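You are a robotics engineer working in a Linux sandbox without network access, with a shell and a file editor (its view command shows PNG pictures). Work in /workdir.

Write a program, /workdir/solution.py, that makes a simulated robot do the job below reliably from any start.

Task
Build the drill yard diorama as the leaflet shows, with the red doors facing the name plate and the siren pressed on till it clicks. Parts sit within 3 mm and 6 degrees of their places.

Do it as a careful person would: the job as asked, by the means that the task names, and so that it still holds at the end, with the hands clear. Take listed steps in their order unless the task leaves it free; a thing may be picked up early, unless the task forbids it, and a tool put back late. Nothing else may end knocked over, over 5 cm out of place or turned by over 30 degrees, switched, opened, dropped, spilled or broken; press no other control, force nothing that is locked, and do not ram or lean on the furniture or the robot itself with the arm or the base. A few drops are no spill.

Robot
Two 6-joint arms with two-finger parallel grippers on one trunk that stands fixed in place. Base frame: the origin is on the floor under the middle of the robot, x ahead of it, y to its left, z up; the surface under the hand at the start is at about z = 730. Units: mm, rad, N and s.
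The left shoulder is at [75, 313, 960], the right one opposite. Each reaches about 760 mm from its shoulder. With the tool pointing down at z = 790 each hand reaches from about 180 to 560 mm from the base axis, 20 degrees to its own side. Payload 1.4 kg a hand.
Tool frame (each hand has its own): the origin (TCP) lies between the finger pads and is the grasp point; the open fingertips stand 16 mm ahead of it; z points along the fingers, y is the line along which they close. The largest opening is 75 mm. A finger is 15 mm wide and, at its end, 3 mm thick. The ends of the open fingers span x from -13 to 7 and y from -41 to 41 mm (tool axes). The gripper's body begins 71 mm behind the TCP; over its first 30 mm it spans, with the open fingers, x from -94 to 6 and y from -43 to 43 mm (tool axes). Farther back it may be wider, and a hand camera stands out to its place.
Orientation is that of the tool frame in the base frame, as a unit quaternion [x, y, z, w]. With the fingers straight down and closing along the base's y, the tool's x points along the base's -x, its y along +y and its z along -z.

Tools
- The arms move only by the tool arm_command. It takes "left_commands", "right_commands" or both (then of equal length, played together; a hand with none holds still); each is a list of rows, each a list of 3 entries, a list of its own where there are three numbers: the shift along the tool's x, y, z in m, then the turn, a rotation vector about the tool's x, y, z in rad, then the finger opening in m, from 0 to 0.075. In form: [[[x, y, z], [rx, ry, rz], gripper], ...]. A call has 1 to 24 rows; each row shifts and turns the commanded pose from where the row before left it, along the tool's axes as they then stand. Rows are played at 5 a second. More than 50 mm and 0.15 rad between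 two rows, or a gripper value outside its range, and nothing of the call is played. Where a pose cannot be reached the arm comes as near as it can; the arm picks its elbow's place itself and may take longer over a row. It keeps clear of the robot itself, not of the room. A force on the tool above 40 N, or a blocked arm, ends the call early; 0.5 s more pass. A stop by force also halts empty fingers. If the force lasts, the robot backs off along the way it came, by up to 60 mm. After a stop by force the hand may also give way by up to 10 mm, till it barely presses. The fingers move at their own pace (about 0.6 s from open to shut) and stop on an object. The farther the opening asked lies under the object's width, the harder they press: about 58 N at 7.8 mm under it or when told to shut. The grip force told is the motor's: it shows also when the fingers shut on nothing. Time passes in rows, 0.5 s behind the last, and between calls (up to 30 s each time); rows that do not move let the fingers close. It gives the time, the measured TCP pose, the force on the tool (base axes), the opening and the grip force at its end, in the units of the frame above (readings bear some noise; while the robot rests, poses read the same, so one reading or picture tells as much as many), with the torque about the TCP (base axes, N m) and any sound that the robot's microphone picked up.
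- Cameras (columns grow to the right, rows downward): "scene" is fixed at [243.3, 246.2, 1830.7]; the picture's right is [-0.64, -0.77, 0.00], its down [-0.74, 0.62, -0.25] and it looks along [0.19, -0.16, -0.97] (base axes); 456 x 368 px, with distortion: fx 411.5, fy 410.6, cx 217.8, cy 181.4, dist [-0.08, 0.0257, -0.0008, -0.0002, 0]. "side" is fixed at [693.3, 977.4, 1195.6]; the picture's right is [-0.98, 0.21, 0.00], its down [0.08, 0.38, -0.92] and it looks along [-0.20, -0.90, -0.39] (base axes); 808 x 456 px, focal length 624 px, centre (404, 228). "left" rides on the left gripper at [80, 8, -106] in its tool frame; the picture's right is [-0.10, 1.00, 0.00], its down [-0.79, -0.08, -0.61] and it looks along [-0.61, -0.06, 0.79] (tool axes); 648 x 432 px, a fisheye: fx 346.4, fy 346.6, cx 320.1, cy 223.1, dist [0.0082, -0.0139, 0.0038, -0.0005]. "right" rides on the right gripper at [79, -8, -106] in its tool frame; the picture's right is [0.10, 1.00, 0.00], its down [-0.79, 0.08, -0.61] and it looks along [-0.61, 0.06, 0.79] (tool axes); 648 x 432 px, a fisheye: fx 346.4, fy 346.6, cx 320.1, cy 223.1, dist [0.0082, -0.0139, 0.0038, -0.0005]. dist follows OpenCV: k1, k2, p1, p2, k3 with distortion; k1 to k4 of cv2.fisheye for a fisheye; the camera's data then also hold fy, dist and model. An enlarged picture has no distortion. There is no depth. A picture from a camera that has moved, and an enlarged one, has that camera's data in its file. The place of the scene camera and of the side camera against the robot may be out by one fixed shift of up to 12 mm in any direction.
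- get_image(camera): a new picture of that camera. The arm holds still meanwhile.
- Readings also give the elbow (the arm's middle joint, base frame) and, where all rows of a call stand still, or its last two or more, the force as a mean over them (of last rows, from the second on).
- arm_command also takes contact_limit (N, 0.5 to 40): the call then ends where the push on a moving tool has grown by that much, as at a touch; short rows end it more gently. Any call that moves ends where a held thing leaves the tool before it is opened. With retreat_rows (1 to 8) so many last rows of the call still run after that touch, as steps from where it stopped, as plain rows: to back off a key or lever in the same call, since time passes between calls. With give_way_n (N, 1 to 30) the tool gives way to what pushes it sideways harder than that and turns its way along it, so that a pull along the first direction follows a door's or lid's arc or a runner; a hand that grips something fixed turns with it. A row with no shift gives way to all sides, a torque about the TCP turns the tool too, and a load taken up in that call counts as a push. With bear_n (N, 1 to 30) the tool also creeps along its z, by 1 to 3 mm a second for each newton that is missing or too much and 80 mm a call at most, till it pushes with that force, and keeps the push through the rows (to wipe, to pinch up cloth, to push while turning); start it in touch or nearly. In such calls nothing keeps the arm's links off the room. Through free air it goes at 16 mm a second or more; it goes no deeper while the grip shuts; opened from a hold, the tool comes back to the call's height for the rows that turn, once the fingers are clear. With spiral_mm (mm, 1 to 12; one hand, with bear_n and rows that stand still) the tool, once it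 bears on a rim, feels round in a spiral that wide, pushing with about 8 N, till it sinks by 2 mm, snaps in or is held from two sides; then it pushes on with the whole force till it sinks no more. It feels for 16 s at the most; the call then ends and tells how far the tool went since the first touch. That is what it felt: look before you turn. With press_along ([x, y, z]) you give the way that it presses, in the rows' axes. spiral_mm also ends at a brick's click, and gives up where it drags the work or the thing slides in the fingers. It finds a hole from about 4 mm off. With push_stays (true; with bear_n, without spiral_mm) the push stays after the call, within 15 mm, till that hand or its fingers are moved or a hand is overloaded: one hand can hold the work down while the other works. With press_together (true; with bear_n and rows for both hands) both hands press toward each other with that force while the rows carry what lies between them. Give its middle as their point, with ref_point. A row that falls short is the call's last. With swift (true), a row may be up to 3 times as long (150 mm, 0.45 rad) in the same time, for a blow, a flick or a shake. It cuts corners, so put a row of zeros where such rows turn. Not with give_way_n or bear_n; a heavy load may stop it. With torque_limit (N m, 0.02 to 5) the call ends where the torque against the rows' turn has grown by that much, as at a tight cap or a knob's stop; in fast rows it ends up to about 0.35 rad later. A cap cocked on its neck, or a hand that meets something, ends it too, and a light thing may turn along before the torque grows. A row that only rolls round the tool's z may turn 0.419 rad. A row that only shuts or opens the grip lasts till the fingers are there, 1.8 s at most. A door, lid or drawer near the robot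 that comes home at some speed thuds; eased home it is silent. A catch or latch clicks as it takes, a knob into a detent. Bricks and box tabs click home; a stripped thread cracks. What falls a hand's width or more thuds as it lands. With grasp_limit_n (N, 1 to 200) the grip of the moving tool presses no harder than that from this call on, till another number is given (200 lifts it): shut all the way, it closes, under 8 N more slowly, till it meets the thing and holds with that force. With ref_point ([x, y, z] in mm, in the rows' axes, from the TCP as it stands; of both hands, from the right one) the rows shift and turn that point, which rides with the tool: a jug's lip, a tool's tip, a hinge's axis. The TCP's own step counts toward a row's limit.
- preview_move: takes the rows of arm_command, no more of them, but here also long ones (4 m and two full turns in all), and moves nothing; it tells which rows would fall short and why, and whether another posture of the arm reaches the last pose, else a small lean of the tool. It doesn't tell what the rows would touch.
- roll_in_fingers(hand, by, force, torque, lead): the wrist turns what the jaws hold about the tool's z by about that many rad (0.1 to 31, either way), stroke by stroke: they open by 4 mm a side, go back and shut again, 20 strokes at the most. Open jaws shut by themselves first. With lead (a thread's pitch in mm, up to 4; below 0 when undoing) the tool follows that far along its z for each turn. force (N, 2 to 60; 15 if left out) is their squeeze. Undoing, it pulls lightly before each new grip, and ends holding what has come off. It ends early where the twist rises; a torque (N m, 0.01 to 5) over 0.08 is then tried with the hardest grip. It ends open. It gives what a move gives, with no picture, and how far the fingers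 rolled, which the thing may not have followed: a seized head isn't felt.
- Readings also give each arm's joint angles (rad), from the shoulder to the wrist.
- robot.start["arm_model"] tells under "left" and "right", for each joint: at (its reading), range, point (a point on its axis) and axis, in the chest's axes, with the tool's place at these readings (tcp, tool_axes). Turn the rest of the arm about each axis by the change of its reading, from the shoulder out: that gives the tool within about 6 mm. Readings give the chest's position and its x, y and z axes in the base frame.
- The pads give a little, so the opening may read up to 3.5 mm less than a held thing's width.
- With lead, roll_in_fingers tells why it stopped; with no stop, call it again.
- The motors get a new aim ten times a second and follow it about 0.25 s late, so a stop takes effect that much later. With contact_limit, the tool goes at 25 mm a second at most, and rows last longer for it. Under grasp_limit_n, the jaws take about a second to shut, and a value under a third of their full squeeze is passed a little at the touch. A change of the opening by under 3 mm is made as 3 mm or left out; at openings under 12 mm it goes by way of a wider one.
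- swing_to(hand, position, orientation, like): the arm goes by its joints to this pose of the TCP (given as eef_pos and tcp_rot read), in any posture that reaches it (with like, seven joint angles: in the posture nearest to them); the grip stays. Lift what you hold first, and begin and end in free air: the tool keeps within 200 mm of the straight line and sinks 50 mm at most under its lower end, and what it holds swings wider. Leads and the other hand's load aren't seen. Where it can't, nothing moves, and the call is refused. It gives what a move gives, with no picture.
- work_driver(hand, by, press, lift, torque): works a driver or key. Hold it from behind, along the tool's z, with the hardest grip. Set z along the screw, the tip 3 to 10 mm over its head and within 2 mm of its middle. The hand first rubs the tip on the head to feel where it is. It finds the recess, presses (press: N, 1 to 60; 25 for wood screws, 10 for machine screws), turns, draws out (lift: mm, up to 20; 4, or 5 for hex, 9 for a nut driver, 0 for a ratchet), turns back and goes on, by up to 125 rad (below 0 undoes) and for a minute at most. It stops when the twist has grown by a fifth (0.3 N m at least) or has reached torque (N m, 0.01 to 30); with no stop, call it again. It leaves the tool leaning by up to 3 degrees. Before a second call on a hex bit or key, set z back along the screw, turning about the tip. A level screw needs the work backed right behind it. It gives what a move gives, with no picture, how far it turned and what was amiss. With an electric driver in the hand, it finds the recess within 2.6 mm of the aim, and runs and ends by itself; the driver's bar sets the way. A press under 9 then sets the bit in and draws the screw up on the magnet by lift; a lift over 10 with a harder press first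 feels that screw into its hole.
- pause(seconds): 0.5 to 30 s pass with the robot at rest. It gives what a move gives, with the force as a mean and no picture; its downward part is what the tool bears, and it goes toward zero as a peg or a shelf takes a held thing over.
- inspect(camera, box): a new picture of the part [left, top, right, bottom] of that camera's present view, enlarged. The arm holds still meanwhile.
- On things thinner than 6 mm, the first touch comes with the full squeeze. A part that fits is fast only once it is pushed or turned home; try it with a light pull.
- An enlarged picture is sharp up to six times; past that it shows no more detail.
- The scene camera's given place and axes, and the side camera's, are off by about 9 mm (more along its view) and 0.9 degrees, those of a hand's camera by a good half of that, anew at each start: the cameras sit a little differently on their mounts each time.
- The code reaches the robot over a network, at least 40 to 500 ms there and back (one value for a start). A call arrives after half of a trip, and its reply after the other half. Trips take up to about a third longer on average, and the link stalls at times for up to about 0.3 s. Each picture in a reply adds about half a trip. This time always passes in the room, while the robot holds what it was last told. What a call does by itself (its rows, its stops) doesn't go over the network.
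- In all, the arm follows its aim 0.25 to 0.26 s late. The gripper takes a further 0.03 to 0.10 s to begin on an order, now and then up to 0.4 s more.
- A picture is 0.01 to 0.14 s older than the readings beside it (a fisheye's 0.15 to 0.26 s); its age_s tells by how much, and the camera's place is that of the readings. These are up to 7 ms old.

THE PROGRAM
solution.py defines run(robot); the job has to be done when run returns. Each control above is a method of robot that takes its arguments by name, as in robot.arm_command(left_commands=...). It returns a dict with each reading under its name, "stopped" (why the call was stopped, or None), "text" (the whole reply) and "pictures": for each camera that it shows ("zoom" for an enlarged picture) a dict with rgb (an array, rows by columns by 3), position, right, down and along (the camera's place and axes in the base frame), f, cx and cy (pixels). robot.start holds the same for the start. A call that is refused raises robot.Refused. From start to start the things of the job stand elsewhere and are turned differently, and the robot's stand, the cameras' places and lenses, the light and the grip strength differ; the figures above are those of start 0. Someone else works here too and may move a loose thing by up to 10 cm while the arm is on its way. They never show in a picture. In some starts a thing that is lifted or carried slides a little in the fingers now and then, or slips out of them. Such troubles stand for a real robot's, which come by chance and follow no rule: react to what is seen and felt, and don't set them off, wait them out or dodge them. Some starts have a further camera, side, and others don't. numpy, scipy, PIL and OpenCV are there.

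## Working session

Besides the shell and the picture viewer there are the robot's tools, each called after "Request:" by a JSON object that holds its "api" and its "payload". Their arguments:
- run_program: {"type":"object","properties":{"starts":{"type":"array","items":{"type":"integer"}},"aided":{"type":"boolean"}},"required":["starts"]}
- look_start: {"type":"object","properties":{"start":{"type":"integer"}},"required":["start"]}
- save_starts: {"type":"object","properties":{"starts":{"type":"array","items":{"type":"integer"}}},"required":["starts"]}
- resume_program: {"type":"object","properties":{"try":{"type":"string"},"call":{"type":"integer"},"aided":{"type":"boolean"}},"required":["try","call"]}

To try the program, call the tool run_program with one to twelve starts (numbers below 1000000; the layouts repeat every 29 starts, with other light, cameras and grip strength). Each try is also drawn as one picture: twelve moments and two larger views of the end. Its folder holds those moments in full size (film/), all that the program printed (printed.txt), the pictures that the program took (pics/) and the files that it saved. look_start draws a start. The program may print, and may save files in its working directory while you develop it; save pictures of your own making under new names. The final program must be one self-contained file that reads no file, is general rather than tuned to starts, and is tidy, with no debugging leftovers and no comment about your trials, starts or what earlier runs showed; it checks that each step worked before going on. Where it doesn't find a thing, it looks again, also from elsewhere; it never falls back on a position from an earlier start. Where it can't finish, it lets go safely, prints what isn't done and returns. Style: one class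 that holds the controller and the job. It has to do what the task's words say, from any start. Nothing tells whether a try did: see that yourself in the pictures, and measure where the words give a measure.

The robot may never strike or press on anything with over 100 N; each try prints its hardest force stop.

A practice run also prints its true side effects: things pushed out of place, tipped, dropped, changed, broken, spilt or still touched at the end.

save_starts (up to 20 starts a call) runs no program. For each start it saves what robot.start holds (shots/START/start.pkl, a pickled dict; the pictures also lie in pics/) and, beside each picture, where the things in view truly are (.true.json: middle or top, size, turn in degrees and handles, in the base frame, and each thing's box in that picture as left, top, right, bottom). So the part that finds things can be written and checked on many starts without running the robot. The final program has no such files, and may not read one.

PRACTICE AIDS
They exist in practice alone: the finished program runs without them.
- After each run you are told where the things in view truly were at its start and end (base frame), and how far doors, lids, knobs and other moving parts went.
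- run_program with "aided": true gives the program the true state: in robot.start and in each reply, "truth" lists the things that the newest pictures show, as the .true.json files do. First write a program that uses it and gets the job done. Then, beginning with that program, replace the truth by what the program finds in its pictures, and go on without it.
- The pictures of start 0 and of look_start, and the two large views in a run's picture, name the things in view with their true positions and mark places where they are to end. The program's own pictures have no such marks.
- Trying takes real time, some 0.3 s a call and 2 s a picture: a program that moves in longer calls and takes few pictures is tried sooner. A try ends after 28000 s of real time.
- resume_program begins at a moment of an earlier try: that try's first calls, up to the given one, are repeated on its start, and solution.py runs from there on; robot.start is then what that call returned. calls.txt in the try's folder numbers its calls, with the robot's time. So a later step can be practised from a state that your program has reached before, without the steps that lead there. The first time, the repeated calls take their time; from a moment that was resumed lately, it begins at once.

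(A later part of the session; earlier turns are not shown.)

```bash
cd /workdir; cat src/h_plan.py src/j_job.py
```

```text
    # ------------------------------------------------------------ planning

    def costs_at(self, arm, part, places, grasps, least=1.2):
        """What each grasp costs at each place, in each of the part's like turns; infinite where it cannot be made."""
        tools = places[:, None, None] @ part.sort.turns[:, None] @ grasps
        size, tools = tools.shape[:3], tools.reshape(-1, 4, 4)
        costs = np.where(tools[:, 2, 2] < 0.1, 1.5 * (1 + tools[:, 2, 2]), np.inf)
        gaze = tools[:, 2, :3] @ GAZE  # a level view tells little of where a small part is
        costs += part.sort.round * 5 * np.maximum(0.55 + gaze * abs(gaze), 0) + 10 * np.maximum(gaze, 0)
        still = np.eye(4)
        stages = ((still, still), (still, shift(0, 0, -45)), (shift(0, 0, 24), still))
        for lift, back in stages:
            left = np.isfinite(costs)
            costs[left] += 0.4 * strain(joints_for(arm.side, lift @ tools[left] @ back) - self.offsets(arm))
        hand, obstacles = hand_balls(part.sort.width, opening_for(part.sort)), self.obstacles(part)
        for lift, back in stages:
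            left = np.isfinite(costs)
            gaps = self.gaps(arm, joints_for(arm.side, lift @ tools[left] @ back), hand, obstacles)
            costs[left] += np.where(gaps > least, 2.5 * np.maximum(1 - gaps / 10, 0) ** 2, np.inf)
        return costs.reshape(size)

    def put_costs(self, arm, part, places, holds, least=1.2):
        """The same for places of which the first is the seat.

        A nearly straight arm cannot be steered finely enough for that, and pressing the siren on needs a stiff one.
        """
        costs = self.costs_at(arm, part, places, holds, least)
        tools = places[0] @ part.sort.turns[:, None] @ holds
        postures = joints_for(arm.side, tools)
        costs[0] += 25 * np.fmax(0.95 - postures[..., 2], 0) ** 2
        if part.sort is SIREN:
            slopes = jacobian(arm.side, postures, tools[..., :3, 3])[..., :3, :]
            softness = norm((slopes * slopes[..., 2:, :] / STIFFNESS).sum(-1))
            costs[0] += 3 * np.fmax(softness - 3, 0) ** 2
        return costs

    def free_spots(self, part):
        """Points on the board, well apart, with room for a part."""
        sort, board = part.sort, self.where(self.board)
        spots = at(board, [(x, y, BOARD_HEIGHT) for x in range(-330, 331, 15) for y in range(-120, 121, 15)])
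        room = gap_to(self.obstacles(part, self.board, self.table), spots[:, None] + Z * 15, most=200)
        edge = (BOARD.form.high[:2] - abs(at(inv(board), spots)[:, :2])).min(1)
        holder = norm(spots[:, :2] - at(board, (*np.mean(HOLDER_SITES, 0), 0))[:2]) - 50
        reach = norm(sort.form.high[:2])
        merit = np.minimum(np.minimum(room, holder) - reach, 45) - 0.03 * norm(spots[:, :2] - (330, 0))
        merit[(np.minimum(room, holder) < reach + 8) | (edge < 0.7 * reach + 4)] = -np.inf
        chosen = []
        while len(chosen) < 10 and np.isfinite(merit.max()):
            chosen.append(spots[merit.argmax()])
            merit[norm(spots - chosen[-1]) < 65] = -np.inf
        return chosen

    def rests_for(self, part, rests):
        """Poses on the board for a part that lies in one of the given ways."""
        sort = part.sort
        return [shift(spot) @ spin(Z, yaw * DEG) @ shift(-at(rest, sort.middle) * (1, 1, 0)) @ rest
                for spot in self.free_spots(part) for rest in rests
                for yaw in range(0, 360 // len(sort.turns) if rest[2, 2] > 0.99 else 360, 60 if sort.round else 30)]

    def stations(self, part):
        """Poses in which a part can be set down to be taken anew; a post stands safely only in a socket."""
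        sort = part.sort
        if sort is POST:
            return [self.seat(step) for step in self.steps if step.sort is POST and not step.part]
        upright = self.where(part)[2, 2] > 0.9 and not part.parent.side
        return self.rests_for(part, [T for T in sort.rests if T[2, 2] > 0.9 or abs(T[2, 2]) < 0.1 and not upright])

    def shunning(self, poses, shunned):
        """A cost for poses that are like those which have been tried."""
        likeness = (4 * (poses * T)[..., :3, :3].sum((-1, -2)) - 12 - norm((poses - T)[..., :3, 3]) / 100 for T in shunned)
        return 1.5 * sum(map(np.exp, likeness), np.zeros(poses.shape[:-2]))

    def route(self, part, step, staged):
        """The places for a part, its seat first, and what remains to be paid from each place and from each hold."""
        places = np.array([self.seat(step)] + (self.stations(part) if staged else []))
        grasps = grasps_of(part.sort)
        costs = np.array([self.put_costs(arm, part, places, grasps.holds).min(1) for arm in self.arms])
        remaining = np.r_[0, np.full(len(places) - 1, np.inf)]
        toll = REGRASP + 2 * self.shunning(places[:, None] @ part.sort.turns, part.stops).max(1)
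        for _ in range(4):
            onward = (costs + remaining[:, None]).min(1) + grasps.costs
            totals = costs + onward[:, None]
            least = totals.min((0, 2))
            choice = (totals <= least[:, None] + 2).sum((0, 2))  # a grasp without neighbours may be missed by a hair
            remaining[1:] = (least + toll + 3 / choice)[1:]
        return Bag(places=places, remaining=remaining, onward=onward)

    def plan_pick(self, part, step, shunned):
        """The arm, the tool's pose in the part's frame for taking it, and the hold that this gives, if there are any."""
        grasps = grasps_of(part.sort)
        here = np.array([self.costs_at(arm, part, self.where(part)[None], grasps.takes)[0] for arm in self.arms])
        here += self.shunning(self.where(part) @ part.sort.turns[:, None] @ grasps.takes, shunned)
        for staged in (False, True):
            costs = here + grasps.extra + self.route(part, step, staged).onward[:, None, grasps.settled]
            if costs.min() < REGRASP + 2 or not np.isfinite(here.min()):
                break
        if not np.isfinite(costs.min()):
            return None
        side, way, grasp = np.unravel_index(costs.argmin(), costs.shape)
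        way = part.sort.turns[way]
        return self.arms[side], way @ grasps.takes[grasp], way @ grasps.holds[grasps.settled[grasp]]

    def plan_shove(self, part, step):
        """The arm, the tool's poses and the push that bring a part to where a hand can take it."""
        sort, T, others = part.sort, self.where(part), self.obstacles(part)
        pushes = pushes_of(sort, T)
        room = gap_to(others, at(np.array([T] + [push.place for push in pushes]), sort.skin) + 3 * Z)
        pushes = [push for push, gap in zip(pushes, room[1:]) if gap > min(room[0], 1) - 1]
        places, grasps = np.array([push.place for push in pushes]), grasps_of(sort)
        some = np.random.permutation(len(grasps.takes))[:1500 // len(sort.turns)]
        choice = sum(np.exp(-self.costs_at(arm, part, places, grasps.takes[some]) - onward[some]).sum((1, 2))
                     for arm, onward in zip(self.arms, grasps.extra + self.route(part, step, True).onward[:, grasps.settled]))
        costs = norm(places[:, :2, 3] - (330, 0)) / 40 - np.log(choice + 1e-12)
        hand, plans = hand_balls(0, 0), []
        for push, cost in sorted(zip(pushes, costs), key=lambda pair: pair[1]):
            if plans and cost > min(plan[0] for plan in plans):
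                break
            for arm, rise in itertools.product(self.arms, (0, 0.6 * (at(T, sort.corners)[:, 2].max() - push.contact[2]))):
                start = shift(push.contact + Z * rise - 11 * push.way) @ POINTERS
                tools = np.array([shift(0, 0, 45) @ start, start, shift((11 + push.length) * push.way) @ start])
                postures = joints_for(arm.side, tools)
                efforts = 0.4 * strain(postures - self.offsets(arm)).sum(0) + 3 * (1 + start[:, 2, 2])
                for stage, place in zip(postures, (T, T, shift(15 * push.way) @ push.place)):
                    left = np.isfinite(efforts)
                    gaps = self.gaps(arm, stage[left], hand, others + [(sort, place)])
                    efforts[left] += np.where(gaps > 2, 2.5 * np.maximum(1 - gaps / 8, 0) ** 2, np.inf)
                if np.isfinite(efforts.min()):
                    plans.append((cost + efforts.min() + rise / 20, arm, tools[:, efforts.argmin()], push))
        if not plans:
            raise RuntimeError(f"no hand gets at the {sort.name}")
        return min(plans, key=lambda plan: plan[0])[1:]

    def plan_put(self, arm, shunned):
        """Where the load goes, held as it is, if anywhere: the node that bears it, the pose in its frame and the fit."""
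        part, step = arm.load, arm.step
        for staged in (False, True):
            route = self.route(part, step, True) if staged else Bag(places=self.seat(step)[None], remaining=np.zeros(1))
            costs = self.put_costs(arm, part, route.places, inv(part.T)[None], 0)[..., 0] + route.remaining[:, None]
            costs += self.shunning(route.places[:, None] @ part.sort.turns @ inv(part.T), shunned)
            costs[0] += 4 * len(shunned)
            if costs.min() < REGRASP + 2:
                break
        if not np.isfinite(costs.min()):
            return None
        place, way = np.unravel_index(costs.argmin(), costs.shape)
        flat = place and part.sort is not POST
        bearer, depth, play = (self.board, 0, 6) if flat else (self.bearer(step), step.depth, step.play)
        return Bag(bearer=bearer, site=inv(self.where(bearer)) @ route.places[place] @ part.sort.turns[way],
                   depth=depth, play=play)

    def bearer(self, step):
        return step.below.part if step.below else self.base

    def seat(self, step):
        return self.where(self.bearer(step)) @ step.site

    # ------------------------------------------------------------ the steps

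    def candidates(self, step):
        """The parts not yet built in that may be the one for a step, likeliest first."""
        plain = {id(HOUSE): SHELL, id(GROUND): STOREY, id(WINDOW): STOREY}.get(id(step.sort), step.sort)
        parts = [part for part in self.parts if (part.sort is step.sort or part.sort is plain) and not self.built(part)]
        seat = self.seat(step)[:3, 3]
        return sorted(parts, key=lambda part: (
            not part.known, part.sort is not step.sort,
            -part.faces[:, 1].sum() * (step.sort is GROUND), norm(self.where(part)[:3, 3] - seat)))

    def seated(self, part, step):
        """Tick a step off if the part sits in its place."""
        if sits(part.sort, self.where(part), self.seat(step)) and (part.sort is not SIREN or part.clicked or part.presses > 2):
            self.move_node(part, alike(part.sort, self.seat(step), self.where(part)),
                           spread((0.4, 0.4, 0.2), (0.2, 0.2, 0.8)), self.bearer(step))
            step.part = part
        return step.part is part

    def advance(self, step):
        """Do the next thing that a step needs."""
        parts = self.candidates(step)
        if not parts:
            for part in self.parts:
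                if part.plain is STOREY and not self.built(part):
                    part.sort, part.faces = STOREY, np.zeros((4, 3))
            raise RuntimeError(f"none of the storeys looks like a {step.sort.name}")
        part = parts[0]
        if not part.known:
            if part.sought > 1:
                raise RuntimeError(f"the {part.sort.name} is nowhere to be seen")
            self.seek(part)
        elif part.sort is not step.sort:
            self.walk_round(part)
        elif not self.seated(part, step):
            self.pick(part, step)

    def review(self):
        """Look the diorama over from the front, and strike out any step whose part has left its seat."""
        arm = self.arms[0]
        postures, costs = self.vantages(arm, at(self.where(self.base), (0, -40, 70)), (170, 230))
        facing = (tool_at(arm.side, postures) @ arm.camera.T)[:, :3, 2] @ self.where(self.base)[:3, 1]
        self.travel(arm, postures[(costs - 2 * facing).argmin()])
        self.look(arm.camera)
        for step in self.steps[::-1]:
            part = step.part
            if part and not self.covered(part) and all(other.known for other in self.parts):
                self.loosen(part, 2, 3)
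                view, there = self.look(arm.camera, part, points=self.around(part, 25))
                step.part = None
                if not there[0] and self.gone(view, arm.camera, part):
                    self.lose(part)
                else:
                    self.seated(part, step)
        self.suspect, self.reviewed = False, all(step.part for step in self.steps)

    def proceed(self):
        arm = next((arm for arm in self.arms if arm.load), None)
        lost = next((part for part in self.parts if not part.known and not part.sought), None)
        step = next((step for step in self.steps if not step.part), None)
        if not self.base.known:
            self.seek_base()
        elif not self.surveyed:
            self.survey()
        elif arm:
            self.put(arm)
        elif lost:
            self.seek(lost)
        elif step and not self.suspect:
            self.advance(step)
        else:
            self.review()

    def attempt(self, action, *arguments):
        """Do something; if it goes wrong, say so and return False."""
        try:
            action(*arguments)
        except Exception as trouble:
            print(f"Setback: {trouble}")
            return False
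        return True

    def build(self):
        setbacks = []
        for _ in range(120):
            done = sum(bool(step.part) for step in self.steps)
            if self.reviewed or len(setbacks) > 24 or setbacks.count(done) > 9:
                break
            if not self.attempt(self.proceed):
                setbacks.append(done)
                for arm in self.arms:
                    self.attempt(self.withdraw, arm)
        for arm in self.arms:
            if arm.load:
                self.attempt(self.set_down, arm)
            self.attempt(self.park, arm)
        undone = [step.sort.name for step in self.steps if not step.part]
        print(f"Not in place: {', '.join(undone)}." if undone else "The diorama is built.")
```

```bash
cd /workdir; cat src/b_things.py src/d_arm.py
```

```text
# ---------------------------------------------------------------- the kit (mm)
# Each thing's origin is the middle of its underside; doors and name plate face its -y.

TABLE_Z, BOARD_HEIGHT, BASE_HEIGHT, PLUG_HEIGHT = 730, 9, 14, 8
TOWER_SITE, HOUSE_SITE, BUTT_SITE = (-72, 24), (28, 26), (104, 34)
POST_SITES, HOLDER_SITES = ((-108, -46), (108, -46)), ((320, 30), (320, 90))
PINCH = np.array([0.5, 0, 13])  # the spot between the fingertips, in the tool's frame
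GAZE = unit(PINCH - (80, 0, -106))  # the way from the hand's camera to that spot
DOWN = pose(np.diag([-1.0, 1, -1]))
FINGER = ((16, -6, 0, 2.8), (-9, -29, 0.8, 7.2), (-30, -48, 2, 16), (-50, -80, 4.3, 24.4), (-74, -100, 4.3, 24.4))
FINGER_FRONT = 6.5  # with FINGER's z, x of the back edge, inner and outer face


def plug(z, x, y, centre=(0, 0)):
    return loft([(z, x, y), (z + PLUG_HEIGHT - 2, x, y), (z + PLUG_HEIGHT, x - 2, y - 2)], CREAM, centre)


def recess(x, y):
    return loft([(0, x, y), (PLUG_HEIGHT, x, y)], BRICK, hole=True)


def walls(x, y, z):
    return [loft([(0, x, y), (z - 4, x, y)], BRICK), loft([(z - 4, x, y), (z, x, y)], BAND),
            loft([(z - 1, x - 0.7, y - 0.7), (z + 0.05, x - 0.7, y - 0.7)], TILE),
            plug(z, x - 6.3, y - 6.3), recess(x - 5.8, y - 5.8)]


def framed(face, depth, xs, zs, colour):
    """A window or door leaf in its frame, on the wall that lies so many quarter turns from the front."""
    def sheet(rim, proud, paint):
        corners = itertools.product((xs[0] + rim, xs[1] - rim), (1 - depth, -depth - proud),
                                    (zs[0] and zs[0] + rim, zs[1] - rim))
        return solid(at(spin(Z, face * np.pi / 2), list(corners)), paint)
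    return [sheet(0, 0.05, CREAM), sheet(1.3, 0.1, colour)]


def doors(depth, middle, half, height):
    return [piece for xs in ((-half, 0.7), (-0.7, half))
            for piece in framed(0, depth, np.add(xs, middle), (0, height), DOOR)]


def base_pieces():
    z = BASE_HEIGHT
    pieces = [loft([(0, 130, 70), (z - 0.1, 130, 70)], WOOD), box((-42, 42), (-70.2, -69), (1.5, 11), BRASS),
              box((-128.7, 128.7), (-7.4, 68.7), (z - 1, z), PAVING),
              box((-128.7, 128.7), (-68.7, -7.4), (z - 1, z), ROAD),
              plug(z, 21.7, 21.7, TOWER_SITE), plug(z, 39.7, 19.7, HOUSE_SITE),
              lathe([(z, 19), (z + 8, 19)], CREAM, BUTT_SITE),
              lathe([(z + 0.01, 15.7), (z + 8, 15.7)], PAVING, BUTT_SITE, hole=True)]
    for site in POST_SITES:
        pieces += [lathe([(z, 10.9), (z + 3, 10.9)], CREAM, site), lathe([(5, 7.4), (z + 3, 7.4)], PANE, site, hole=True)]
    pieces += [box((x - 0.7, x + 0.7), (-63.5, -10.8), (z - 1, z + 0.05), WHITE) for x in (-13, 28.1, 69.2)]
    pieces += [solid([(x + dx + side, y, h) for dx, y in ((0, -13.5), (10, -40.3))
                      for side in (-0.7, 0.7) for h in (z - 1, z + 0.05)], YELLOW)
               for x in -92.8 + 9.1 * np.arange(6)]
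    return pieces


@functools.cache
def fingers(opening):
    """A gripper's two fingers and its body, in the tool's frame."""
    pieces = [solid([(x, side * (opening / 2 + y), z) for z, back, *faces in pair
                     for x in (back, FINGER_FRONT) for y in faces], CARBON)
              for side in (-1, 1) for pair in zip(FINGER, FINGER[1:])]
    form = shape(pieces + [box((-90, FINGER_FRONT), (-43, 43), (-90, -55), CARBON)])
    level = form.edges[:, :2, 2]
    form.edges, form.sharp, form.hollow = (
        values[(level.max(1) > -50) & ((level[:, 0] != level[:, 1]) | (level[:, 0] == FINGER[0][0]))]
        for values in (form.edges, form.sharp, form.hollow))
    return form


def kind(name, pieces, blocks=None, turns=1, key=None, rests=(), width=None, spots=(), sides=(0,), slants=(0, 0)):
    """A sort of thing.

    blocks are boxes (two corners each) that enclose it, turns is its symmetry about z and key the colour
    that gives it away. rests are its ways to lie other than upright, as an axis and degrees. The fingers
    take it across its width at the spots (x, z), from the sides (degrees about z), and at need askew by up
    to the slants (degrees about z and x).
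    """
    form = shape(pieces)
    blocks = np.array(blocks or [(form.low, form.high)], float)
    corners = np.vstack([piece.points for piece in pieces])
    rests = [spin(axis, degrees * DEG) for axis, degrees in ((Z, 0), *rests)]
    rests = [shift(0, 0, -at(rest, corners)[:, 2].min()) @ rest for rest in rests]
    counts = np.ceil((blocks[:, 1] - blocks[:, 0]) / 20).astype(int) + 1
    skin = [point for (low, high), count in zip(blocks, counts) if width
            for point in itertools.product(*map(np.linspace, low, high, count))]
    return Bag(name=name, form=form, blocks=blocks, middle=(form.low + form.high) / 2, corners=corners,
               radius=norm(form.high - form.low) / 2, skin=np.array(skin), key=key, rests=rests,
               turns=spin(Z, np.arange(turns) * 2 * np.pi / turns), round=turns == ROUND,
               width=width, spots=spots, sides=sides, slants=slants, grasps=None)


def storey(name, trim, turns):
    return kind(name, walls(28, 28, 50) + trim, [((-28, -28, 0), (28, 28, 50)), ((-22, -22, 50), (22, 22, 58))],
                turns, BRICK, [(X, 90), (X, 180)] + [(X, -90), (Y, 90), (Y, -90)] * (turns == 1), 56,
                [(0, 26), (0, 38)], range(0, 360 // turns, 90), (26, 18))


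ROUND = 24
STOREY = storey("storey", [], 4)
GROUND = storey("ground storey", doors(28, 0, 12.5, 39.3), 1)
WINDOW = storey("window storey", [p for k in range(4) for p in framed(k, 28, (-10.4, 10.4), (13.7, 38.7), PANE)], 4)
HOUSE_TRIM = [p for k in (1, 3) for p in framed(k, 46, (-9.4, 9.4), (16, 35.2), PANE)]
HOUSE_TRAITS = dict(blocks=[((-46, -26, 0), (46, 26, 48)), ((-40, -20, 48), (40, 20, 56))], key=BRICK, width=52,
                    rests=[(X, 90), (X, -90), (Y, 90), (Y, -90), (X, 180)],
                    spots=[(x, z) for x in (-36, -18, 0, 18, 36) for z in (24, 36)], slants=(26, 18))
SHELL = kind("pump house", walls(46, 26, 48) + HOUSE_TRIM, turns=2, **HOUSE_TRAITS)
HOUSE = kind("pump house", walls(46, 26, 48) + HOUSE_TRIM + doors(26, -21, 16, 37) + doors(26, 21, 16, 37),
             sides=(0, 180), **HOUSE_TRAITS)
ROOF = kind("roof", [loft([(0, 49, 29), (9.6, 49, 29)], STONE), loft([(9.6, 49, 29), (25.8, 49, 0.2)], SLATE),
                     loft([(24.5, 49, 1.3), (26.6, 49, 1.3)], TILE), recess(40.2, 20.2)],
            [((-49, -29, 0), (49, 29, 10)), ((-49, -22, 10), (49, 22, 18)), ((-49, -9, 18), (49, 9, 27))],
            2, SLATE, [(X, 150), (Y, 90)], 58, [(x, z) for x in (-32, -16, 0, 16, 32) for z in (5, 6.5, 8)],
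            slants=(26, 0))
DECK = kind("roof deck", [loft([(0, 29, 29), (12, 29, 29)], STONE), recess(22.2, 22.2),
                          lathe([(12, 6.9), (24.7, 6.9)], IRON), lathe([(24.7, 4.6), (30, 4.6), (31, 3.4)], IRON)]
            + [box(*[(-28, 28), (y - 0.9, y + 0.9)][::order], (20.8, 22.6), YELLOW)
               for order in (1, -1) for y in (-27.3, 27.3)],
            [((-29, -29, 0), (29, 29, 23)), ((-5, -5, 23), (5, 5, 31))],
            4, STONE, [(X, 90), (X, 163)], 58, [(x, z) for x in (-14, 0, 14) for z in (5.5, 7, 9)],
            slants=(26, 0))
SIREN = kind("siren", [lathe([(0, 9.5), (13.4, 9.5)], SCARLET), lathe([(13.4, 10.4), (16.4, 5.8), (17.8, 1)], RED),
                       lathe([(0, 4.8), (7.5, 4.8)], DOOR, hole=True)],
             turns=ROUND, key=RED, rests=[(X, 85), (X, 153)], width=20,
             spots=[(0, 5.5), (0, 7), (0, 9), (0, 11), (-3, 10), (3, 10)])
SLOTTED_SIREN = shape(SIREN.form.pieces + [solid(at(T, list(itertools.product((8.5, 9.6), (-0.6, 0.6), (4.2, 11.1)))), PANE)
                                           for T in SIREN.turns[::2]])
BUTT = kind("water butt", [lathe([(0, 13.3), (1.7, 15), (34.4, 15), (36.6, 9.5), (38, 1)], BLUE)]
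            + [lathe([(z - 0.6, 15.3), (z + 0.6, 15.3)], IRON) for z in (13.5, 27.9)],
            turns=ROUND, key=BLUE, rests=[(X, 90)], width=30, spots=[(0, 19), (0, 25)])
POST = kind("lantern post", [lathe([(0, 7), (29, 7), (35.2, 2.2)], GREEN, sides=16),
                             lathe([(30, 2.2), (79.1, 2.2)], GREEN, sides=16),
                             lathe([(79.1, 3.7), (90, 6.7)], GLASS, sides=16),
                             lathe([(90, 7.5), (96.3, 1.5), (97, 1)], GREEN, sides=16)],
            turns=ROUND, key=GREEN, rests=[(X, 90)], width=14, spots=[(0, 21), (0, 24), (-2.7, 21), (2.7, 21)])
BASE = kind("base", base_pieces(), [((-130, -70, 0), (130, 70, 14.5)), ((-94, 2, 14), (123, 53, 22))])
BOARD = kind("board", [loft([(0, 380, 160), (BOARD_HEIGHT, 380, 160)], PINE, top=GREY),
                       loft([(BOARD_HEIGHT, 15, 50), (BOARD_HEIGHT + 10, 15, 50)], PINE, (320, 60))],
             [((-380, -160, -20), (380, 160, BOARD_HEIGHT)), ((305, 10, 0), (335, 110, BOARD_HEIGHT + 10))])
TABLE = kind("table", [box((-700, 545), (-260, 560), (-20, 0), CLOTH)],
             [((-700, -300, -100), (600, 600, 0)), ((545, -700, 0), (800, 600, 900))])
LEAFLET = kind("leaflet", [box((-210, 210), (0, 307), (-2, 0), PAPER)])
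LEAFLET_SITE = shift(0, 233, 0) @ spin(X, 60 * DEG)  # about where it leans, in the board's frame
TRUNK = kind("trunk", [box((-100, 135), (-390, 390), (800, 905), CARBON)])
GUARD = kind("zone that the arms' controller shuns", [box((-100, 166), (-430, 430), (760, 885), CARBON)])
PARKED_HAND = kind("parked hand", [box((-120, 110), (-70, 70), (-280, 16), CARBON)])

# The leaflet's steps: the part, the step that it stands on (or the base), its place there,
# how deep it goes in, and from how far aside it is still guided in.
STEPS = ((BUTT, None, (*BUTT_SITE, BASE_HEIGHT), 8, 2.4),
         (HOUSE, None, (*HOUSE_SITE, BASE_HEIGHT), 8, 2.2),
         (ROOF, 1, (0, 0, 48), 8, 2.2),
         (GROUND, None, (*TOWER_SITE, BASE_HEIGHT), 8, 2.2),
         (WINDOW, 3, (0, 0, 50), 8, 2.2),
         (WINDOW, 4, (0, 0, 50), 8, 2.2),
         (DECK, 5, (0, 0, 50), 8, 2.2),
         (SIREN, 6, (0, 0, 23.5), 7.5, 1.4),
         (POST, None, (*POST_SITES[0], 5), 12, 1.4),
         (POST, None, (*POST_SITES[1], 5), 12, 1.4))


def alike(sort, T, near):
    """Of the poses in which a part looks as it does at T, the one turned most like the pose near."""
    M, pitch = inv(T) @ near, 2 * np.pi / len(sort.turns)
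    yaw = np.arctan2(M[1, 0] - M[0, 1], M[0, 0] + M[1, 1])
    return T @ spin(Z, yaw if sort.round else round(yaw / pitch) * pitch)


def misfit(sort, T, seat):
    """How far a part lies beside a seat and above it (mm), and how far it is turned from it (degrees)."""
    twist = twist_between(alike(sort, seat, T), T)
    return norm(twist[:2]), twist[2], norm(twist[3:]) / DEG


def sits(sort, T, seat):
    """Whether a part is in a seat, which its height tells best. The siren may stand loosely on its pin."""
    aside, above, askew = misfit(sort, T, seat)
    if sort is SIREN:
        return aside < 4 and -5 < above < 6 and askew < 20
    return abs(above) < 4 and (aside < 6 and askew < 8 if sort.round else aside < 2.6 and askew < 4.5)



# ---------------------------------------------------------------- arms (mm, rad)

SIDES = {"left": 1, "right": -1}
AXES = np.array([Z, Y, Y, Y, X, Z])
UPPER_ARM, FOREARM, WRIST, HAND = 264, (245, 60), 74, np.array([-44, 0, -166.3])
LINKS = [np.eye(4), shift(20, 0, 0), shift(0, 0, UPPER_ARM) @ spin(Y, -np.pi / 2),
         shift(FOREARM[0], 0, FOREARM[1]) @ spin(Y, -np.pi / 2), shift(0, 0, -WRIST), np.eye(4)]
LOW = np.array([-1.6, -1.3, 0.38, -1.536, -1.536, -2.059])
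HIGH = np.array([1.6, 2.05, 2.9, 1.536, 1.536, 2.059])
STIFFNESS = np.array([80, 80, 80, 10, 10, 10]) * 1000.0  # N mm per rad
FRICTION = np.array([5, 23, 13, 10, 13, 13]) / 1000  # how far a joint trails its command
JERK = np.array([2.5, 3.5, 4.5, 2.5, 2.5, 2.5]) / 1000  # how exactly it stops
LIFT = np.eye(6)[1]  # the joint that lowers the tool


def shoulder(side):
    return np.array([60, 300 * side, 960.0])


def links(side, joints):
    """The frames of the six links and of the tool, for one posture or a stack of postures."""
    frames = [shift(shoulder(side))]
    for k, (link, axis) in enumerate(zip(LINKS, AXES)):
        frames.append(frames[-1] @ link @ spin(axis, joints[..., k]))
    return frames[1:] + [frames[-1] @ shift(HAND) @ DOWN]


def tool_at(side, joints):
    return links(side, joints)[-1]


def jacobian(side, joints, pivot):
    frames = np.stack(links(side, joints)[:6], -3)
    axes = np.einsum("...kij,kj->...ki", frames[..., :3, :3], AXES)
    shifts = np.cross(axes, pivot[..., None, :] - frames[..., :3, 3])
    return np.swapaxes(np.concatenate([shifts, axes], -1), -1, -2)


def joints_for(side, T):
    """The posture for a pose of the tool, or for a stack of them; not a number where it is too far."""
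    level = T @ DOWN
    wrist = at(level, -HAND) - shoulder(side)
    yaw = np.arctan2(wrist[..., 1], wrist[..., 0])
    M = spin(Z, -yaw) @ level
    pitch = np.arctan2(M[..., 0, 2], M[..., 2, 2])
    out = norm(wrist[..., :2]) - LINKS[1][0, 3] + WRIST * np.sin(pitch)
    up = wrist[..., 2] + WRIST * np.cos(pitch)
    fore = np.hypot(*FOREARM)
    cosine = (out**2 + up**2 - UPPER_ARM**2 - fore**2) / (2 * UPPER_ARM * fore)
    bent = np.arccos(np.where(abs(cosine) <= 1, cosine, np.nan))
    lean = np.arctan2(out, up) - np.arctan2(fore * np.sin(bent), UPPER_ARM + fore * cosine)
    elbow = bent + np.arctan2(FOREARM[1], FOREARM[0])
    return np.stack([yaw, lean, elbow, pitch - lean - elbow + np.pi, -np.arcsin(np.clip(M[..., 1, 2], -1, 1)),
                     np.arctan2(M[..., 1, 0], M[..., 1, 1])], -1)


def friction(side, joints):
    """The joints' friction; that of the lifting joint grows with the arm's reach."""
    reach = norm(links(side, joints)[4][..., :2, 3] - shoulder(side)[:2])
    return FRICTION * (1 + LIFT * (reach[..., None] / 400 - 1))


def strain(joints):
    """A cost that grows near the joints' ends and is infinite past them."""
    room = np.nan_to_num(np.minimum(joints - LOW, HIGH - joints), nan=-1)
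    return np.where(room.min(-1) > 0.035, (np.maximum(1 - room / 0.3, 0) ** 2).sum(-1), np.inf)


def hand_balls(inner, outer):
    """Balls (x, y, z, radius) in the tool's frame that cover the hand while its opening changes."""
    levels = np.array(FINGER)[::-1]
    balls = [(x, y, -72, 14) for x in (-5, -44, -83) for y in (-32, 0, 32)]
    balls += [(-44, 0, z, 33) for z in (-100, -133, -166)] + [(-80, 0, -98, 16), (88, 0, -117, 23)]
    balls += [(x, 0, -117, 11) for x in (0, 20, 40, 60)]
    for z in (16, 10, 2, -9, -20, -30, -40, -50, -60):
        back, near, far = (np.interp(z, levels[:, 0], column) for column in levels.T[1:])
        balls += [(x, side * y, z, 0) for x in np.linspace(FINGER_FRONT, back, 2 + int(-back / 22))
                  for y in (inner / 2 + near, outer / 2 + far) for side in (-1, 1)]
    return np.array(balls)


def arm_balls(side, joints, hand):
    """The middles of the balls that cover a whole arm, and their radii."""
    frames = links(side, joints)
    fore = [(x, 0, FOREARM[1], 38) for x in (65, 125, 185, 245)]
    parts = ((frames[2], np.array(fore)), (frames[3], np.array([(0, 0, -40, 38), (55, 0, -WRIST, 38)])), (frames[6], hand))
    return (np.concatenate([at(T, balls[:, :3]) for T, balls in parts], -2),
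            np.concatenate([balls[:, 3] for _, balls in parts]))


def gap_to(things, points, radii=0.0, most=40):
    """For each set of balls, the least gap to the blocks of the things (kind, pose), up to a most."""
    gap = np.full(len(points), float(most))
    if not len(points):
        return gap
    pad = np.max(radii) + most
    low, high = points.min(1) - pad, points.max(1) + pad
    for sort, T in things:
        for block in sort.blocks:
            middle, half = at(T, block.mean(0)), (block[1] - block[0]) / 2
            extent = abs(T[:3, :3]) @ half
            near = ((low < middle + extent) & (high > middle - extent)).all(1)
            beyond = abs((points[near] - middle) @ T[:3, :3]) - half
            a, b, c = np.moveaxis(beyond, -1, 0)
            outside = np.sqrt(np.maximum(a, 0) ** 2 + np.maximum(b, 0) ** 2 + np.maximum(c, 0) ** 2)
            distance = outside + np.minimum(np.maximum(np.maximum(a, b), c), 0)
            gap[near] = np.minimum(gap[near], (distance - radii).min(1))
    return gap


def pinched(motion):
    """Of a part's motion in the tool's frame, what shut fingers allow: two shifts and a swing."""
    return about(PINCH, np.r_[at(motion, PINCH) - PINCH, turn_of(motion)] * (1, 0, 1, 0, 1, 0))


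def opening_for(sort):
    return min(75, sort.width + 20)


def grasps_of(sort):
    """The tool's poses in a part's frame for holding it, and for taking it.

    A part that is out of reach otherwise is taken askew; it turns into the hold `settled` as the fingers shut.
    """
    if sort.grasps is None:
        lowest = min(z for _, z in sort.spots)
        spots = list(itertools.product(sort.sides, sort.spots, np.arange(-180, 180, 7.5)))
        places = np.array([spin(Z, side * DEG) @ shift(x, 0, z) for side, (x, z), _ in spots])
        leans = spin(Y, np.array([lean for *_, lean in spots]) * DEG) @ DOWN @ shift(-PINCH)
        x, z = np.array([spot for _, spot, _ in spots]).T

        def clear(tools, opening):
            balls = hand_balls(opening, opening)
            return gap_to([(sort, np.eye(4))], at(tools, balls[:, :3]), balls[:, 3]) > 3

        held = clear(places @ leans, sort.width + 12)
        places, leans, x, z = places[held], leans[held], x[held], z[held]
        takes, settled, extra = [], [], []
        for yaw, roll in itertools.product(*(np.unique(np.linspace(-most, most, 5)) for most in sort.slants)):
            tools = places @ spin(Z, yaw * DEG) @ spin(X, roll * DEG) @ leans
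            fits = np.flatnonzero(clear(tools, 75) & (z > lowest) if yaw or roll else np.ones(len(z)))
            takes, settled = takes + [tools[fits]], settled + [fits]
            extra += [3.5 * bool(yaw or roll) + (yaw**2 + roll**2) / 150] * len(fits)
        costs = 2.5 * (x / sort.form.high[0]) ** 2 + 1.5 * (z - lowest) / sort.form.high[2]
        costs += sort.round * 24 * np.maximum(abs((places @ leans)[:, 2, :3] @ GAZE) - 0.88, 0)  # seen end on, it hides its tilt
        sort.grasps = Bag(holds=places @ leans, costs=costs,
                          takes=np.vstack(takes), settled=np.concatenate(settled), extra=np.array(extra))
    return sort.grasps


def pushes_of(sort, T):
    """Ways for a fingertip to push a part: where it meets the part, its own way, and where the part then lies."""
    along, middle, gyration = T[:3, abs(T[2, :3]).argmin()], at(T, sort.middle), 0.7 * sort.radius
    pushes = []
    for yaw, share, length in itertools.product(range(0, 360, 30), (-0.7, 0, 0.7), (20, 40, 65)):
        way = at(spin(Z, yaw * DEG), unit(along * (1, 1, 0)))
        aside = np.cross(Z, way)
        behind = middle + aside * share * np.ptp(at(T, sort.corners) @ aside) / 2 - 100 * way
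        distance = cast([(sort.form, T)], behind, way[None])[0][0]
        if np.isfinite(distance):
            contact, motion = behind + distance * way, np.eye(4)
            for _ in range(8):
                lever = np.cross(Z, at(motion, contact) - at(motion, middle)) / gyration
                slide = np.linalg.solve(np.eye(3) + np.outer(lever, lever), way * length / 8)
                motion = about(at(motion, middle), np.r_[slide, Z * (lever @ slide) / gyration]) @ motion
            pushes.append(Bag(contact=contact, way=way, length=length, place=motion @ T))
    return pushes


# The tool's poses that have the tip of its shut fingers at the origin.
POINTERS = np.array([spin(Z, toward * DEG) @ spin(Y, lean * DEG) @ spin(Z, yaw * DEG) @ DOWN @ shift(0, 0, -15)
                     for lean in (0, 20, 35, 48) for toward in range(0, 360, 30 if lean else 360) for yaw in range(0, 360, 30)])
```

```bash
cd /workdir; cat src/e_belief.py src/f_motion.py
```

```text
# ---------------------------------------------------------------- the job

JOINT_OFFSETS = np.array([0.8, 2, 2, 2.4, 0.8, 2.4]) * DEG  # how far a joint may lie from its reading
JOINT_PLAY = np.array([0.12, 0.12, 0.14, 0.16, 0.14, 0.25]) * DEG  # the part of that which changes with each move
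PARKED = {"left": (0.6, -0.36, 2.2, 1.3, 0, -0.8), "right": (-0.1, -0.36, 2.2, 1.3, 0, -0.8)}
CARRYING_GRIP, PRESSING_GRIP = 18, 58  # N; the hollow parts stand no hard grip
CLICKS = ("click", "snap")  # what the microphone makes of the siren's catch
SLIPS = [(drop, 0) for drop in (-5, 0, 6, 12, 18)] + [(0, swing) for swing in range(-90, 91, 12)]  # mm, degrees
TILT_DOUBT = 0.035  # rad by which the hand may lean other than planned
SEARCH = 1.4 * np.array([(0, 0), (1, 0), (-1, 0), (0, 1), (0, -1)])  # mm by which a blocked load is tried aside
HOVER = 4.5  # mm over the mouth of a seat
REGRASP = 6  # the cost of setting a part down on the way, against those of strain and of narrow gaps
WORKPLACE = (470, 270)  # half the length and width of the area around the board in which parts are sought


class Builder:
    """Builds the diorama with whichever arm suits each part.

    Arms, cameras and things are nodes, each with a pose in its parent's frame. One Kalman filter holds the
    doubt about them all, so every picture both places the things and corrects the arms' readings.
    """

    def __init__(self, robot):
        self.robot = robot
        self.nodes, self.doubt = [], np.zeros((0, 0))
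        self.arms = [self.add_arm(name) for name in SIDES]
        self.scene = self.add_camera("scene", None, spread(12, 0.7))
        self.trunk = self.add_thing(TRUNK, known=True)
        self.board = self.add_thing(BOARD)
        self.table, self.base = self.add_thing(TABLE, self.board), self.add_thing(BASE, self.board)
        self.leaflet = self.add_thing(LEAFLET)
        self.parts = [self.add_thing(sort)
                      for sort in (BUTT, SHELL, ROOF, STOREY, STOREY, STOREY, DECK, SIREN, POST, POST)]
        self.steps, self.tried = [], []
        self.surveyed = self.suspect = self.reviewed = False
        for sort, below, site, depth, play in STEPS:
            self.steps.append(Bag(sort=sort, below=None if below is None else self.steps[below], site=shift(site),
                                  depth=depth, play=play, part=None))

    # ------------------------------------------------------------ what is where

    def add_node(self, doubt, parent=None, **traits):
        slot = slice(len(self.doubt), len(self.doubt) + len(doubt))
        self.doubt = block_diag(self.doubt, doubt)
        self.nodes.append(Bag(**{"T": np.eye(4), "side": 0, "sort": None, **traits}, slot=slot, parent=parent))
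        return self.nodes[-1]

    def add_arm(self, name):
        arm = self.add_node(np.diag(np.r_[JOINT_OFFSETS, JOINT_PLAY] ** 2), name=name, side=SIDES[name],
                            errors=np.zeros(12), sag=np.zeros(6), drag=np.ones(6), opening=75.0, load=None, hold=None,
                            step=None, bias=None, misses=0)
        self.read(arm, self.robot.start)
        arm.command = arm.joints
        arm.camera = self.add_camera(name, arm, spread(4.6, 0.4))
        return arm

    def add_camera(self, name, arm, doubt):
        lens = view_of(self.robot.start["pictures"][name])
        T = inv(tool_at(arm.side, arm.joints)) @ lens.T if arm else lens.T
        return self.add_node(doubt, arm, name=name, lens=lens, T=T)

    def add_thing(self, sort, parent=None, known=False):
        return self.add_node(spread(0.01, 0.001), parent, sort=sort, plain=sort, known=known,
                             faces=np.zeros((4, 3)), hints=[], stops=[], sought=0, shoved=0, presses=0,
                             absent=False, clicked=False, score=0.3)

    def posture(self, arm):
        return arm.joints + arm.errors[:6] + arm.errors[6:]

    def where(self, node):
        if node.side:
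            return tool_at(node.side, self.posture(node))
        return self.where(node.parent) @ node.T if node.parent else node.T

    def move_node(self, node, T, doubt, parent=None):
        """Believe a thing to be at the pose T, with a doubt of its own given in the room's axes."""
        frame = self.where(parent) if parent else np.eye(4)
        axes = np.kron(np.eye(2), frame[:3, :3])
        node.T, node.parent, node.known = inv(frame) @ T, parent, True
        self.doubt[node.slot], self.doubt[:, node.slot] = 0, 0
        self.doubt[node.slot, node.slot] = axes.T @ doubt @ axes

    def loosen(self, node, mm, degrees):
        self.doubt[node.slot, node.slot] += spread(mm, degrees)

    def slopes(self, node, pivot):
        """How a node's pose, as a twist about the pivot, depends on all the filter's unknowns."""
        slopes = self.slopes(node.parent, pivot) if node.parent else np.zeros((6, len(self.doubt)))
        if node.side:
            slopes[:, node.slot] = np.tile(jacobian(node.side, self.posture(node), pivot), 2)
        else:
            R = self.where(node.parent)[:3, :3] if node.parent else np.eye(3)
            slopes[:, node.slot] = np.block([[R, skew(self.where(node)[:3, 3] - pivot) @ R], [0 * R, R]])
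        return slopes

    def correct(self, slopes, twist, information):
        """Take in a fit whose prior was the filter's own doubt."""
        gain = self.doubt @ slopes.T
        prior = slopes @ gain
        change = gain @ np.linalg.solve(prior, twist)
        self.doubt -= gain @ information @ np.linalg.inv(np.eye(6) + prior @ information) @ gain.T
        self.doubt = (self.doubt + self.doubt.T) / 2
        for node in self.nodes:
            if node.side:
                node.errors += change[node.slot]
                continue
            step, axis = change[node.slot], node.T[:3, 2]
            if node.sort and node.sort.round:
                step[3:] -= axis * (axis @ step[3:])
            node.T = about(node.T[:3, 3], step) @ node.T

    def things(self, *without):
        return [node for node in self.nodes if node.sort and node.known and not any(node is n for n in without)]

    def built(self, part):
        return any(part is step.part for step in self.steps)

    def covered(self, part):
        return any(other.parent is part for other in self.parts)

    def obstacles(self, *without):
        return [(thing.sort, self.where(thing)) for thing in self.things(*without)]

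    def scenery(self, camera, *without):
        """All that may show in a camera's picture, as forms with poses."""
        forms = [(sort.form, T) for sort, T in self.obstacles(*without)]
        arm = camera.parent
        return forms + [(fingers(round(arm.width)), self.where(arm))] if arm else forms

    # ------------------------------------------------------------ moving

    def read(self, arm, reply):
        raw, side = reply[f"{arm.name}_joint angles"], arm.side
        joints = np.array([-side * raw[0], raw[1], raw[3], raw[4], side * (raw[5] - np.pi / 2), side * raw[6]])
        tip = tool_at(side, joints)[:3, 3]
        arm.joints = joints + np.linalg.pinv(jacobian(side, joints, tip)[:3], 0.02) @ (reply[f"{arm.name}_eef_pos"] - tip)
        arm.width, arm.force = reply[f"{arm.name}_grip_width"], np.array(reply[f"{arm.name}_wrist_force"])

    def send(self, arm, commands, **options):
        """Play commanded postures, in as many rows and calls as they need."""
        postures = [arm.command]
        for goal in commands:
            step = twist_between(*tool_at(arm.side, np.array([postures[-1], goal])))
            postures += list(np.linspace(postures[-1], goal, int(max(norm(step[:3]) / 46, norm(step[3:]) / 0.14)) + 2)[1:])
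        poses = tool_at(arm.side, np.array(postures))
        rows = [[(T[:3, 3] / 1000).tolist(), turn_of(T).tolist(), arm.opening / 1000] for T in inv(poses[:-1]) @ poses[1:]]
        for first in range(0, len(rows), 24):
            before = arm.joints
            reply = self.robot.arm_command(**{f"{arm.name}_commands": rows[first:first + 24]}, **options)
            self.read(arm, reply)
            self.shake(arm, np.abs(arm.joints - before))
            arm.command = arm.joints if reply["stopped"] else postures[min(first + 24, len(rows))]
            if arm.load and any(sound in reply["text"] for sound in CLICKS):
                arm.load.clicked = True
            short = norm(tool_at(arm.side, arm.command)[:3, 3] - reply[f"{arm.name}_eef_pos"])
            if "out of reach" in reply["text"] and short > 30:
                arm.command = arm.joints + arm.sag
                raise RuntimeError(f"the {arm.name} arm does not reach that far")
            if reply["stopped"]:
                if arm.load and "left the tool" in reply["stopped"]:
                    self.lose(arm.load)
                raise RuntimeError(f"the {arm.name} arm was stopped: {reply['stopped']}")

    def shake(self, arm, travel):
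        """The farther a joint has moved, the less of what was known about its play still holds."""
        keep = np.exp(-travel / (travel + 0.01) * 0.5 - travel / 0.3)
        play = np.arange(arm.slot.start + 6, arm.slot.stop)
        arm.errors[6:] *= keep
        self.doubt[play] *= keep[:, None]
        self.doubt[:, play] *= keep
        self.doubt[play, play] += (1 - keep**2) * JOINT_PLAY**2

    def follow(self, arm, path, pace=36, free=True):
        """Go along true postures, at so many mm a row, each joint led by as much as its friction holds it back."""
        path = np.vstack([self.posture(arm), path])
        poses = tool_at(arm.side, path)
        steps = np.array([twist_between(A, B) for A, B in zip(poses, poses[1:])])
        way = np.r_[0, np.cumsum(np.maximum(norm(steps[:, :3]), 280 * norm(steps[:, 3:])) + 1e-6)]
        count = int(way[-1] / pace + 2.2)
        marks = np.cumsum(np.minimum(np.minimum(np.arange(count) + 1.0, count - np.arange(count) - 0.3), 2.2))
        goals = np.array([np.interp(marks / marks[-1] * way[-1], way, angles) for angles in path.T]).T
        goals += arm.joints - path[0]
        senses = np.sign(np.diff(goals, axis=0, prepend=[arm.joints]).round(5))
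        commands = goals + arm.sag + senses * arm.drag * friction(arm.side, goals)
        self.send(arm, [*commands, commands[-1]])
        if free:
            if not close(tool_at(arm.side, goals[-1]), tool_at(arm.side, arm.joints), 35, 7):
                self.ease(arm)
                raise RuntimeError(f"the {arm.name} arm is held back")
            missed = np.clip(goals[-1] - arm.joints, -0.02, 0.02)
            arm.sag = np.clip(arm.sag + 0.45 * missed * abs(senses[-1]), -0.04, 0.04)
            arm.drag = np.clip(arm.drag + 0.12 * missed * senses[-1] / FRICTION, 0.5, 1.7)

    def line(self, arm, *goals, pace=14):
        """Take the tool straight to a pose, or from pose to pose."""
        poses = [self.where(arm)]
        for T in goals:
            count = int(norm(T[:3, 3] - poses[-1][:3, 3]) / 8) + 2
            poses += [blend(poses[-1], T, share) for share in np.linspace(0, 1, count)[1:]]
        path = joints_for(arm.side, np.array(poses[1:]))
        if np.isnan(path).any():
            raise RuntimeError(f"the {arm.name} arm does not reach that far")
        self.follow(arm, np.clip(path - self.offsets(arm), LOW, HIGH) + self.offsets(arm), pace)

    def rise(self, arm, mm):
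        self.follow(arm, self.raised(arm, self.posture(arm), self.where(arm)[2, 3] + mm), 14)

    def offsets(self, arm):
        return self.posture(arm) - arm.joints

    def sinking(self, arm, point):
        """How the lifting joint turns, and how a point then moves, for each mm that it lowers the point."""
        way = jacobian(arm.side, self.posture(arm), point)[:3] @ LIFT
        return LIFT / -way[2], way / -way[2]

    def nudge(self, arm, now, goal, slack, way=-Z):
        """The joint steps that best bring a pose that rides with the tool to its goal, and the present miss.

        A joint that starts to move stops inexactly, so those that are not needed stay stuck.
        slack is the miss that does not matter, in mm and degrees: across the way, along it, in tilt and about z.
        """
        shear = np.eye(6)
        shear[:2, 2] = way[:2]
        weights = shear / np.array([slack[0], slack[0], slack[1], slack[2] * DEG, slack[2] * DEG, slack[3] * DEG])[:, None]
        miss, slopes = weights @ twist_between(now, goal), weights @ jacobian(arm.side, self.posture(arm), now[:3, 3])
        options = []
        for used in itertools.product((0, 1), repeat=6):
            columns = slopes * used
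            step = np.linalg.solve(columns.T @ columns + 30 * np.eye(6), columns.T @ miss)
            step = np.clip(arm.joints + step, np.minimum(LOW, arm.joints), np.maximum(HIGH, arm.joints)) - arm.joints
            options.append((((miss - slopes @ step) ** 2).sum() + 0.6 * ((columns * JERK) ** 2).sum(), step))
        return min(options, key=lambda option: option[0])[1], norm(miss)

    def grip(self, arm, opening, **options):
        arm.opening = opening
        self.send(arm, [arm.command] * 2, **options)

    def ease(self, arm):
        """Stop pushing on whatever the tool touches."""
        self.send(arm, [arm.joints + arm.sag] * 2)

    def gaps(self, arm, postures, hand, obstacles):
        """For each posture, the gap between the arm and the obstacles, the trunk or the parked other arm."""
        other = next(other for other in self.arms if other is not arm)
        hand = hand + np.outer(norm(hand[:, :3] - PINCH), (0, 0, 0, TILT_DOUBT))
        robot = [(GUARD, np.eye(4)), (PARKED_HAND, tool_at(other.side, np.array(PARKED[other.name])))]
        return np.concatenate([np.minimum(gap_to(obstacles, *arm_balls(arm.side, batch, hand)),
                                          gap_to(robot, *arm_balls(arm.side, batch - self.offsets(arm), hand)))
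                               for batch in np.array_split(postures, len(postures) // 1000 + 1)])

    def raised(self, arm, joints, z):
        """A posture like the given one with the tool at least so high, drawn in or leant as far as that takes."""
        T = tool_at(arm.side, joints)
        if z <= T[2, 3]:
            return joints
        out, across = spin(Z, joints[0])[:3, :2].T
        changes = list(itertools.product((0, 20, 45, 80, 130, -40), (0, 12, 25, 40)))
        poses = np.array([about(T[:3, 3], np.r_[Z * (z - T[2, 3]) - out * back, -across * lean * DEG]) @ T
                          for back, lean in changes])
        postures = joints_for(arm.side, poses)
        costs = 0.2 * strain(postures - self.offsets(arm)) + np.abs(changes) @ (1 / 50, 1 / 15)
        return postures[costs.argmin()] if np.isfinite(costs.min()) else joints

    def ways(self, arm, start, goal):
        """Ways between two postures, the lowest first, but none down among the parts while one of them is lost."""
        A, B = tool_at(arm.side, np.array([start, goal]))
        low, high = sorted((A[2, 3], B[2, 3]))
        floor = TABLE_Z + (0 if all(part.known for part in self.parts) else 120)
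        for rise, back in itertools.product((0, 25, 55), (75, 115)):  # a load stays low till it is beside a high goal
            z, top = max(A[2, 3] + rise, floor), shift(back * unit((A - B)[:3, 3] * (1, 1, 0))) @ B
            stops = joints_for(arm.side, np.array([shift(0, 0, z - B[2, 3]) @ top, top]))
            if arm.load and B[2, 3] > z + 50 and np.isfinite(strain(stops - self.offsets(arm))).all():
                yield [start, self.raised(arm, start, z), *stops, goal]
        if low > floor:
            yield [start, goal]
        for rise in (0, 25, 50, 85, 130, 190):
            z = max(min(high + rise, low + 260), floor)
            yield [start, self.raised(arm, start, z), self.raised(arm, goal, z), goal]

    def detours(self, arm, start, goal):
        """Ways through postures picked at random."""
        heights = tool_at(arm.side, np.array([start, goal]))[:, 2, 3]
        for _ in range(50):
            first, last = (self.raised(arm, end, np.random.uniform(z + 15, heights.max() + 120))
                           for end, z in zip((start, goal), heights))
            between = np.random.normal((first + last) / 2 - 0.15 * LIFT, 0.25)
            yield [start, first, np.clip(between, LOW + 0.1, HIGH - 0.1), last, goal]

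    def travel(self, arm, goal, opening=None, parking=False):
        """Go to a posture by the lowest way that keeps the arm and its load clear of everything."""
        if np.isnan(goal).any():
            raise RuntimeError(f"the {arm.name} arm does not reach that far")
        for other in self.arms:
            if other is not arm and not parking:
                self.park(other)
        opening = arm.opening if opening is None or arm.load else opening
        hand = hand_balls(*((arm.width,) * 2 if arm.load else sorted((arm.width, opening))))
        if arm.load:
            hand = np.r_[hand, np.pad(at(arm.load.T, arm.load.sort.skin), ((0, 0), (0, 1)))]
        start, obstacles = self.posture(arm), self.obstacles(arm.load)
        ends = tool_at(arm.side, np.array([start, goal]))[:, :2, 3]
        for plans in (self.ways, self.detours):
            ways = []
            for stops in plans(arm, start, goal):
                path = np.vstack([np.linspace(a, b, int(np.abs(b - a).max() / 0.025) + 2) for a, b in zip(stops, stops[1:])])
                gaps = self.gaps(arm, path, hand, obstacles)
                away = norm(tool_at(arm.side, path)[:, None, :2, 3] - ends)
                wanted = np.minimum((gaps[[0, -1]] - 2 + 0.2 * away).min(1), 18)
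                ways.append(((gaps - wanted).min(), (gaps - np.minimum(wanted, 5)).min(), path))
                if ways[-1][0] >= 0:
                    break
            _, spare, path = max(ways, key=lambda way: min(way[0], 0) + 3 * min(way[1], 0))
            if spare > -2:
                arm.opening = opening
                return self.follow(arm, path)
        raise RuntimeError(f"the {arm.name} arm has no free way")

    def park(self, arm):
        goal = np.array(PARKED[arm.name])
        if np.abs(arm.joints - goal).max() > 0.1:
            self.travel(arm, goal + self.offsets(arm), parking=True)
```

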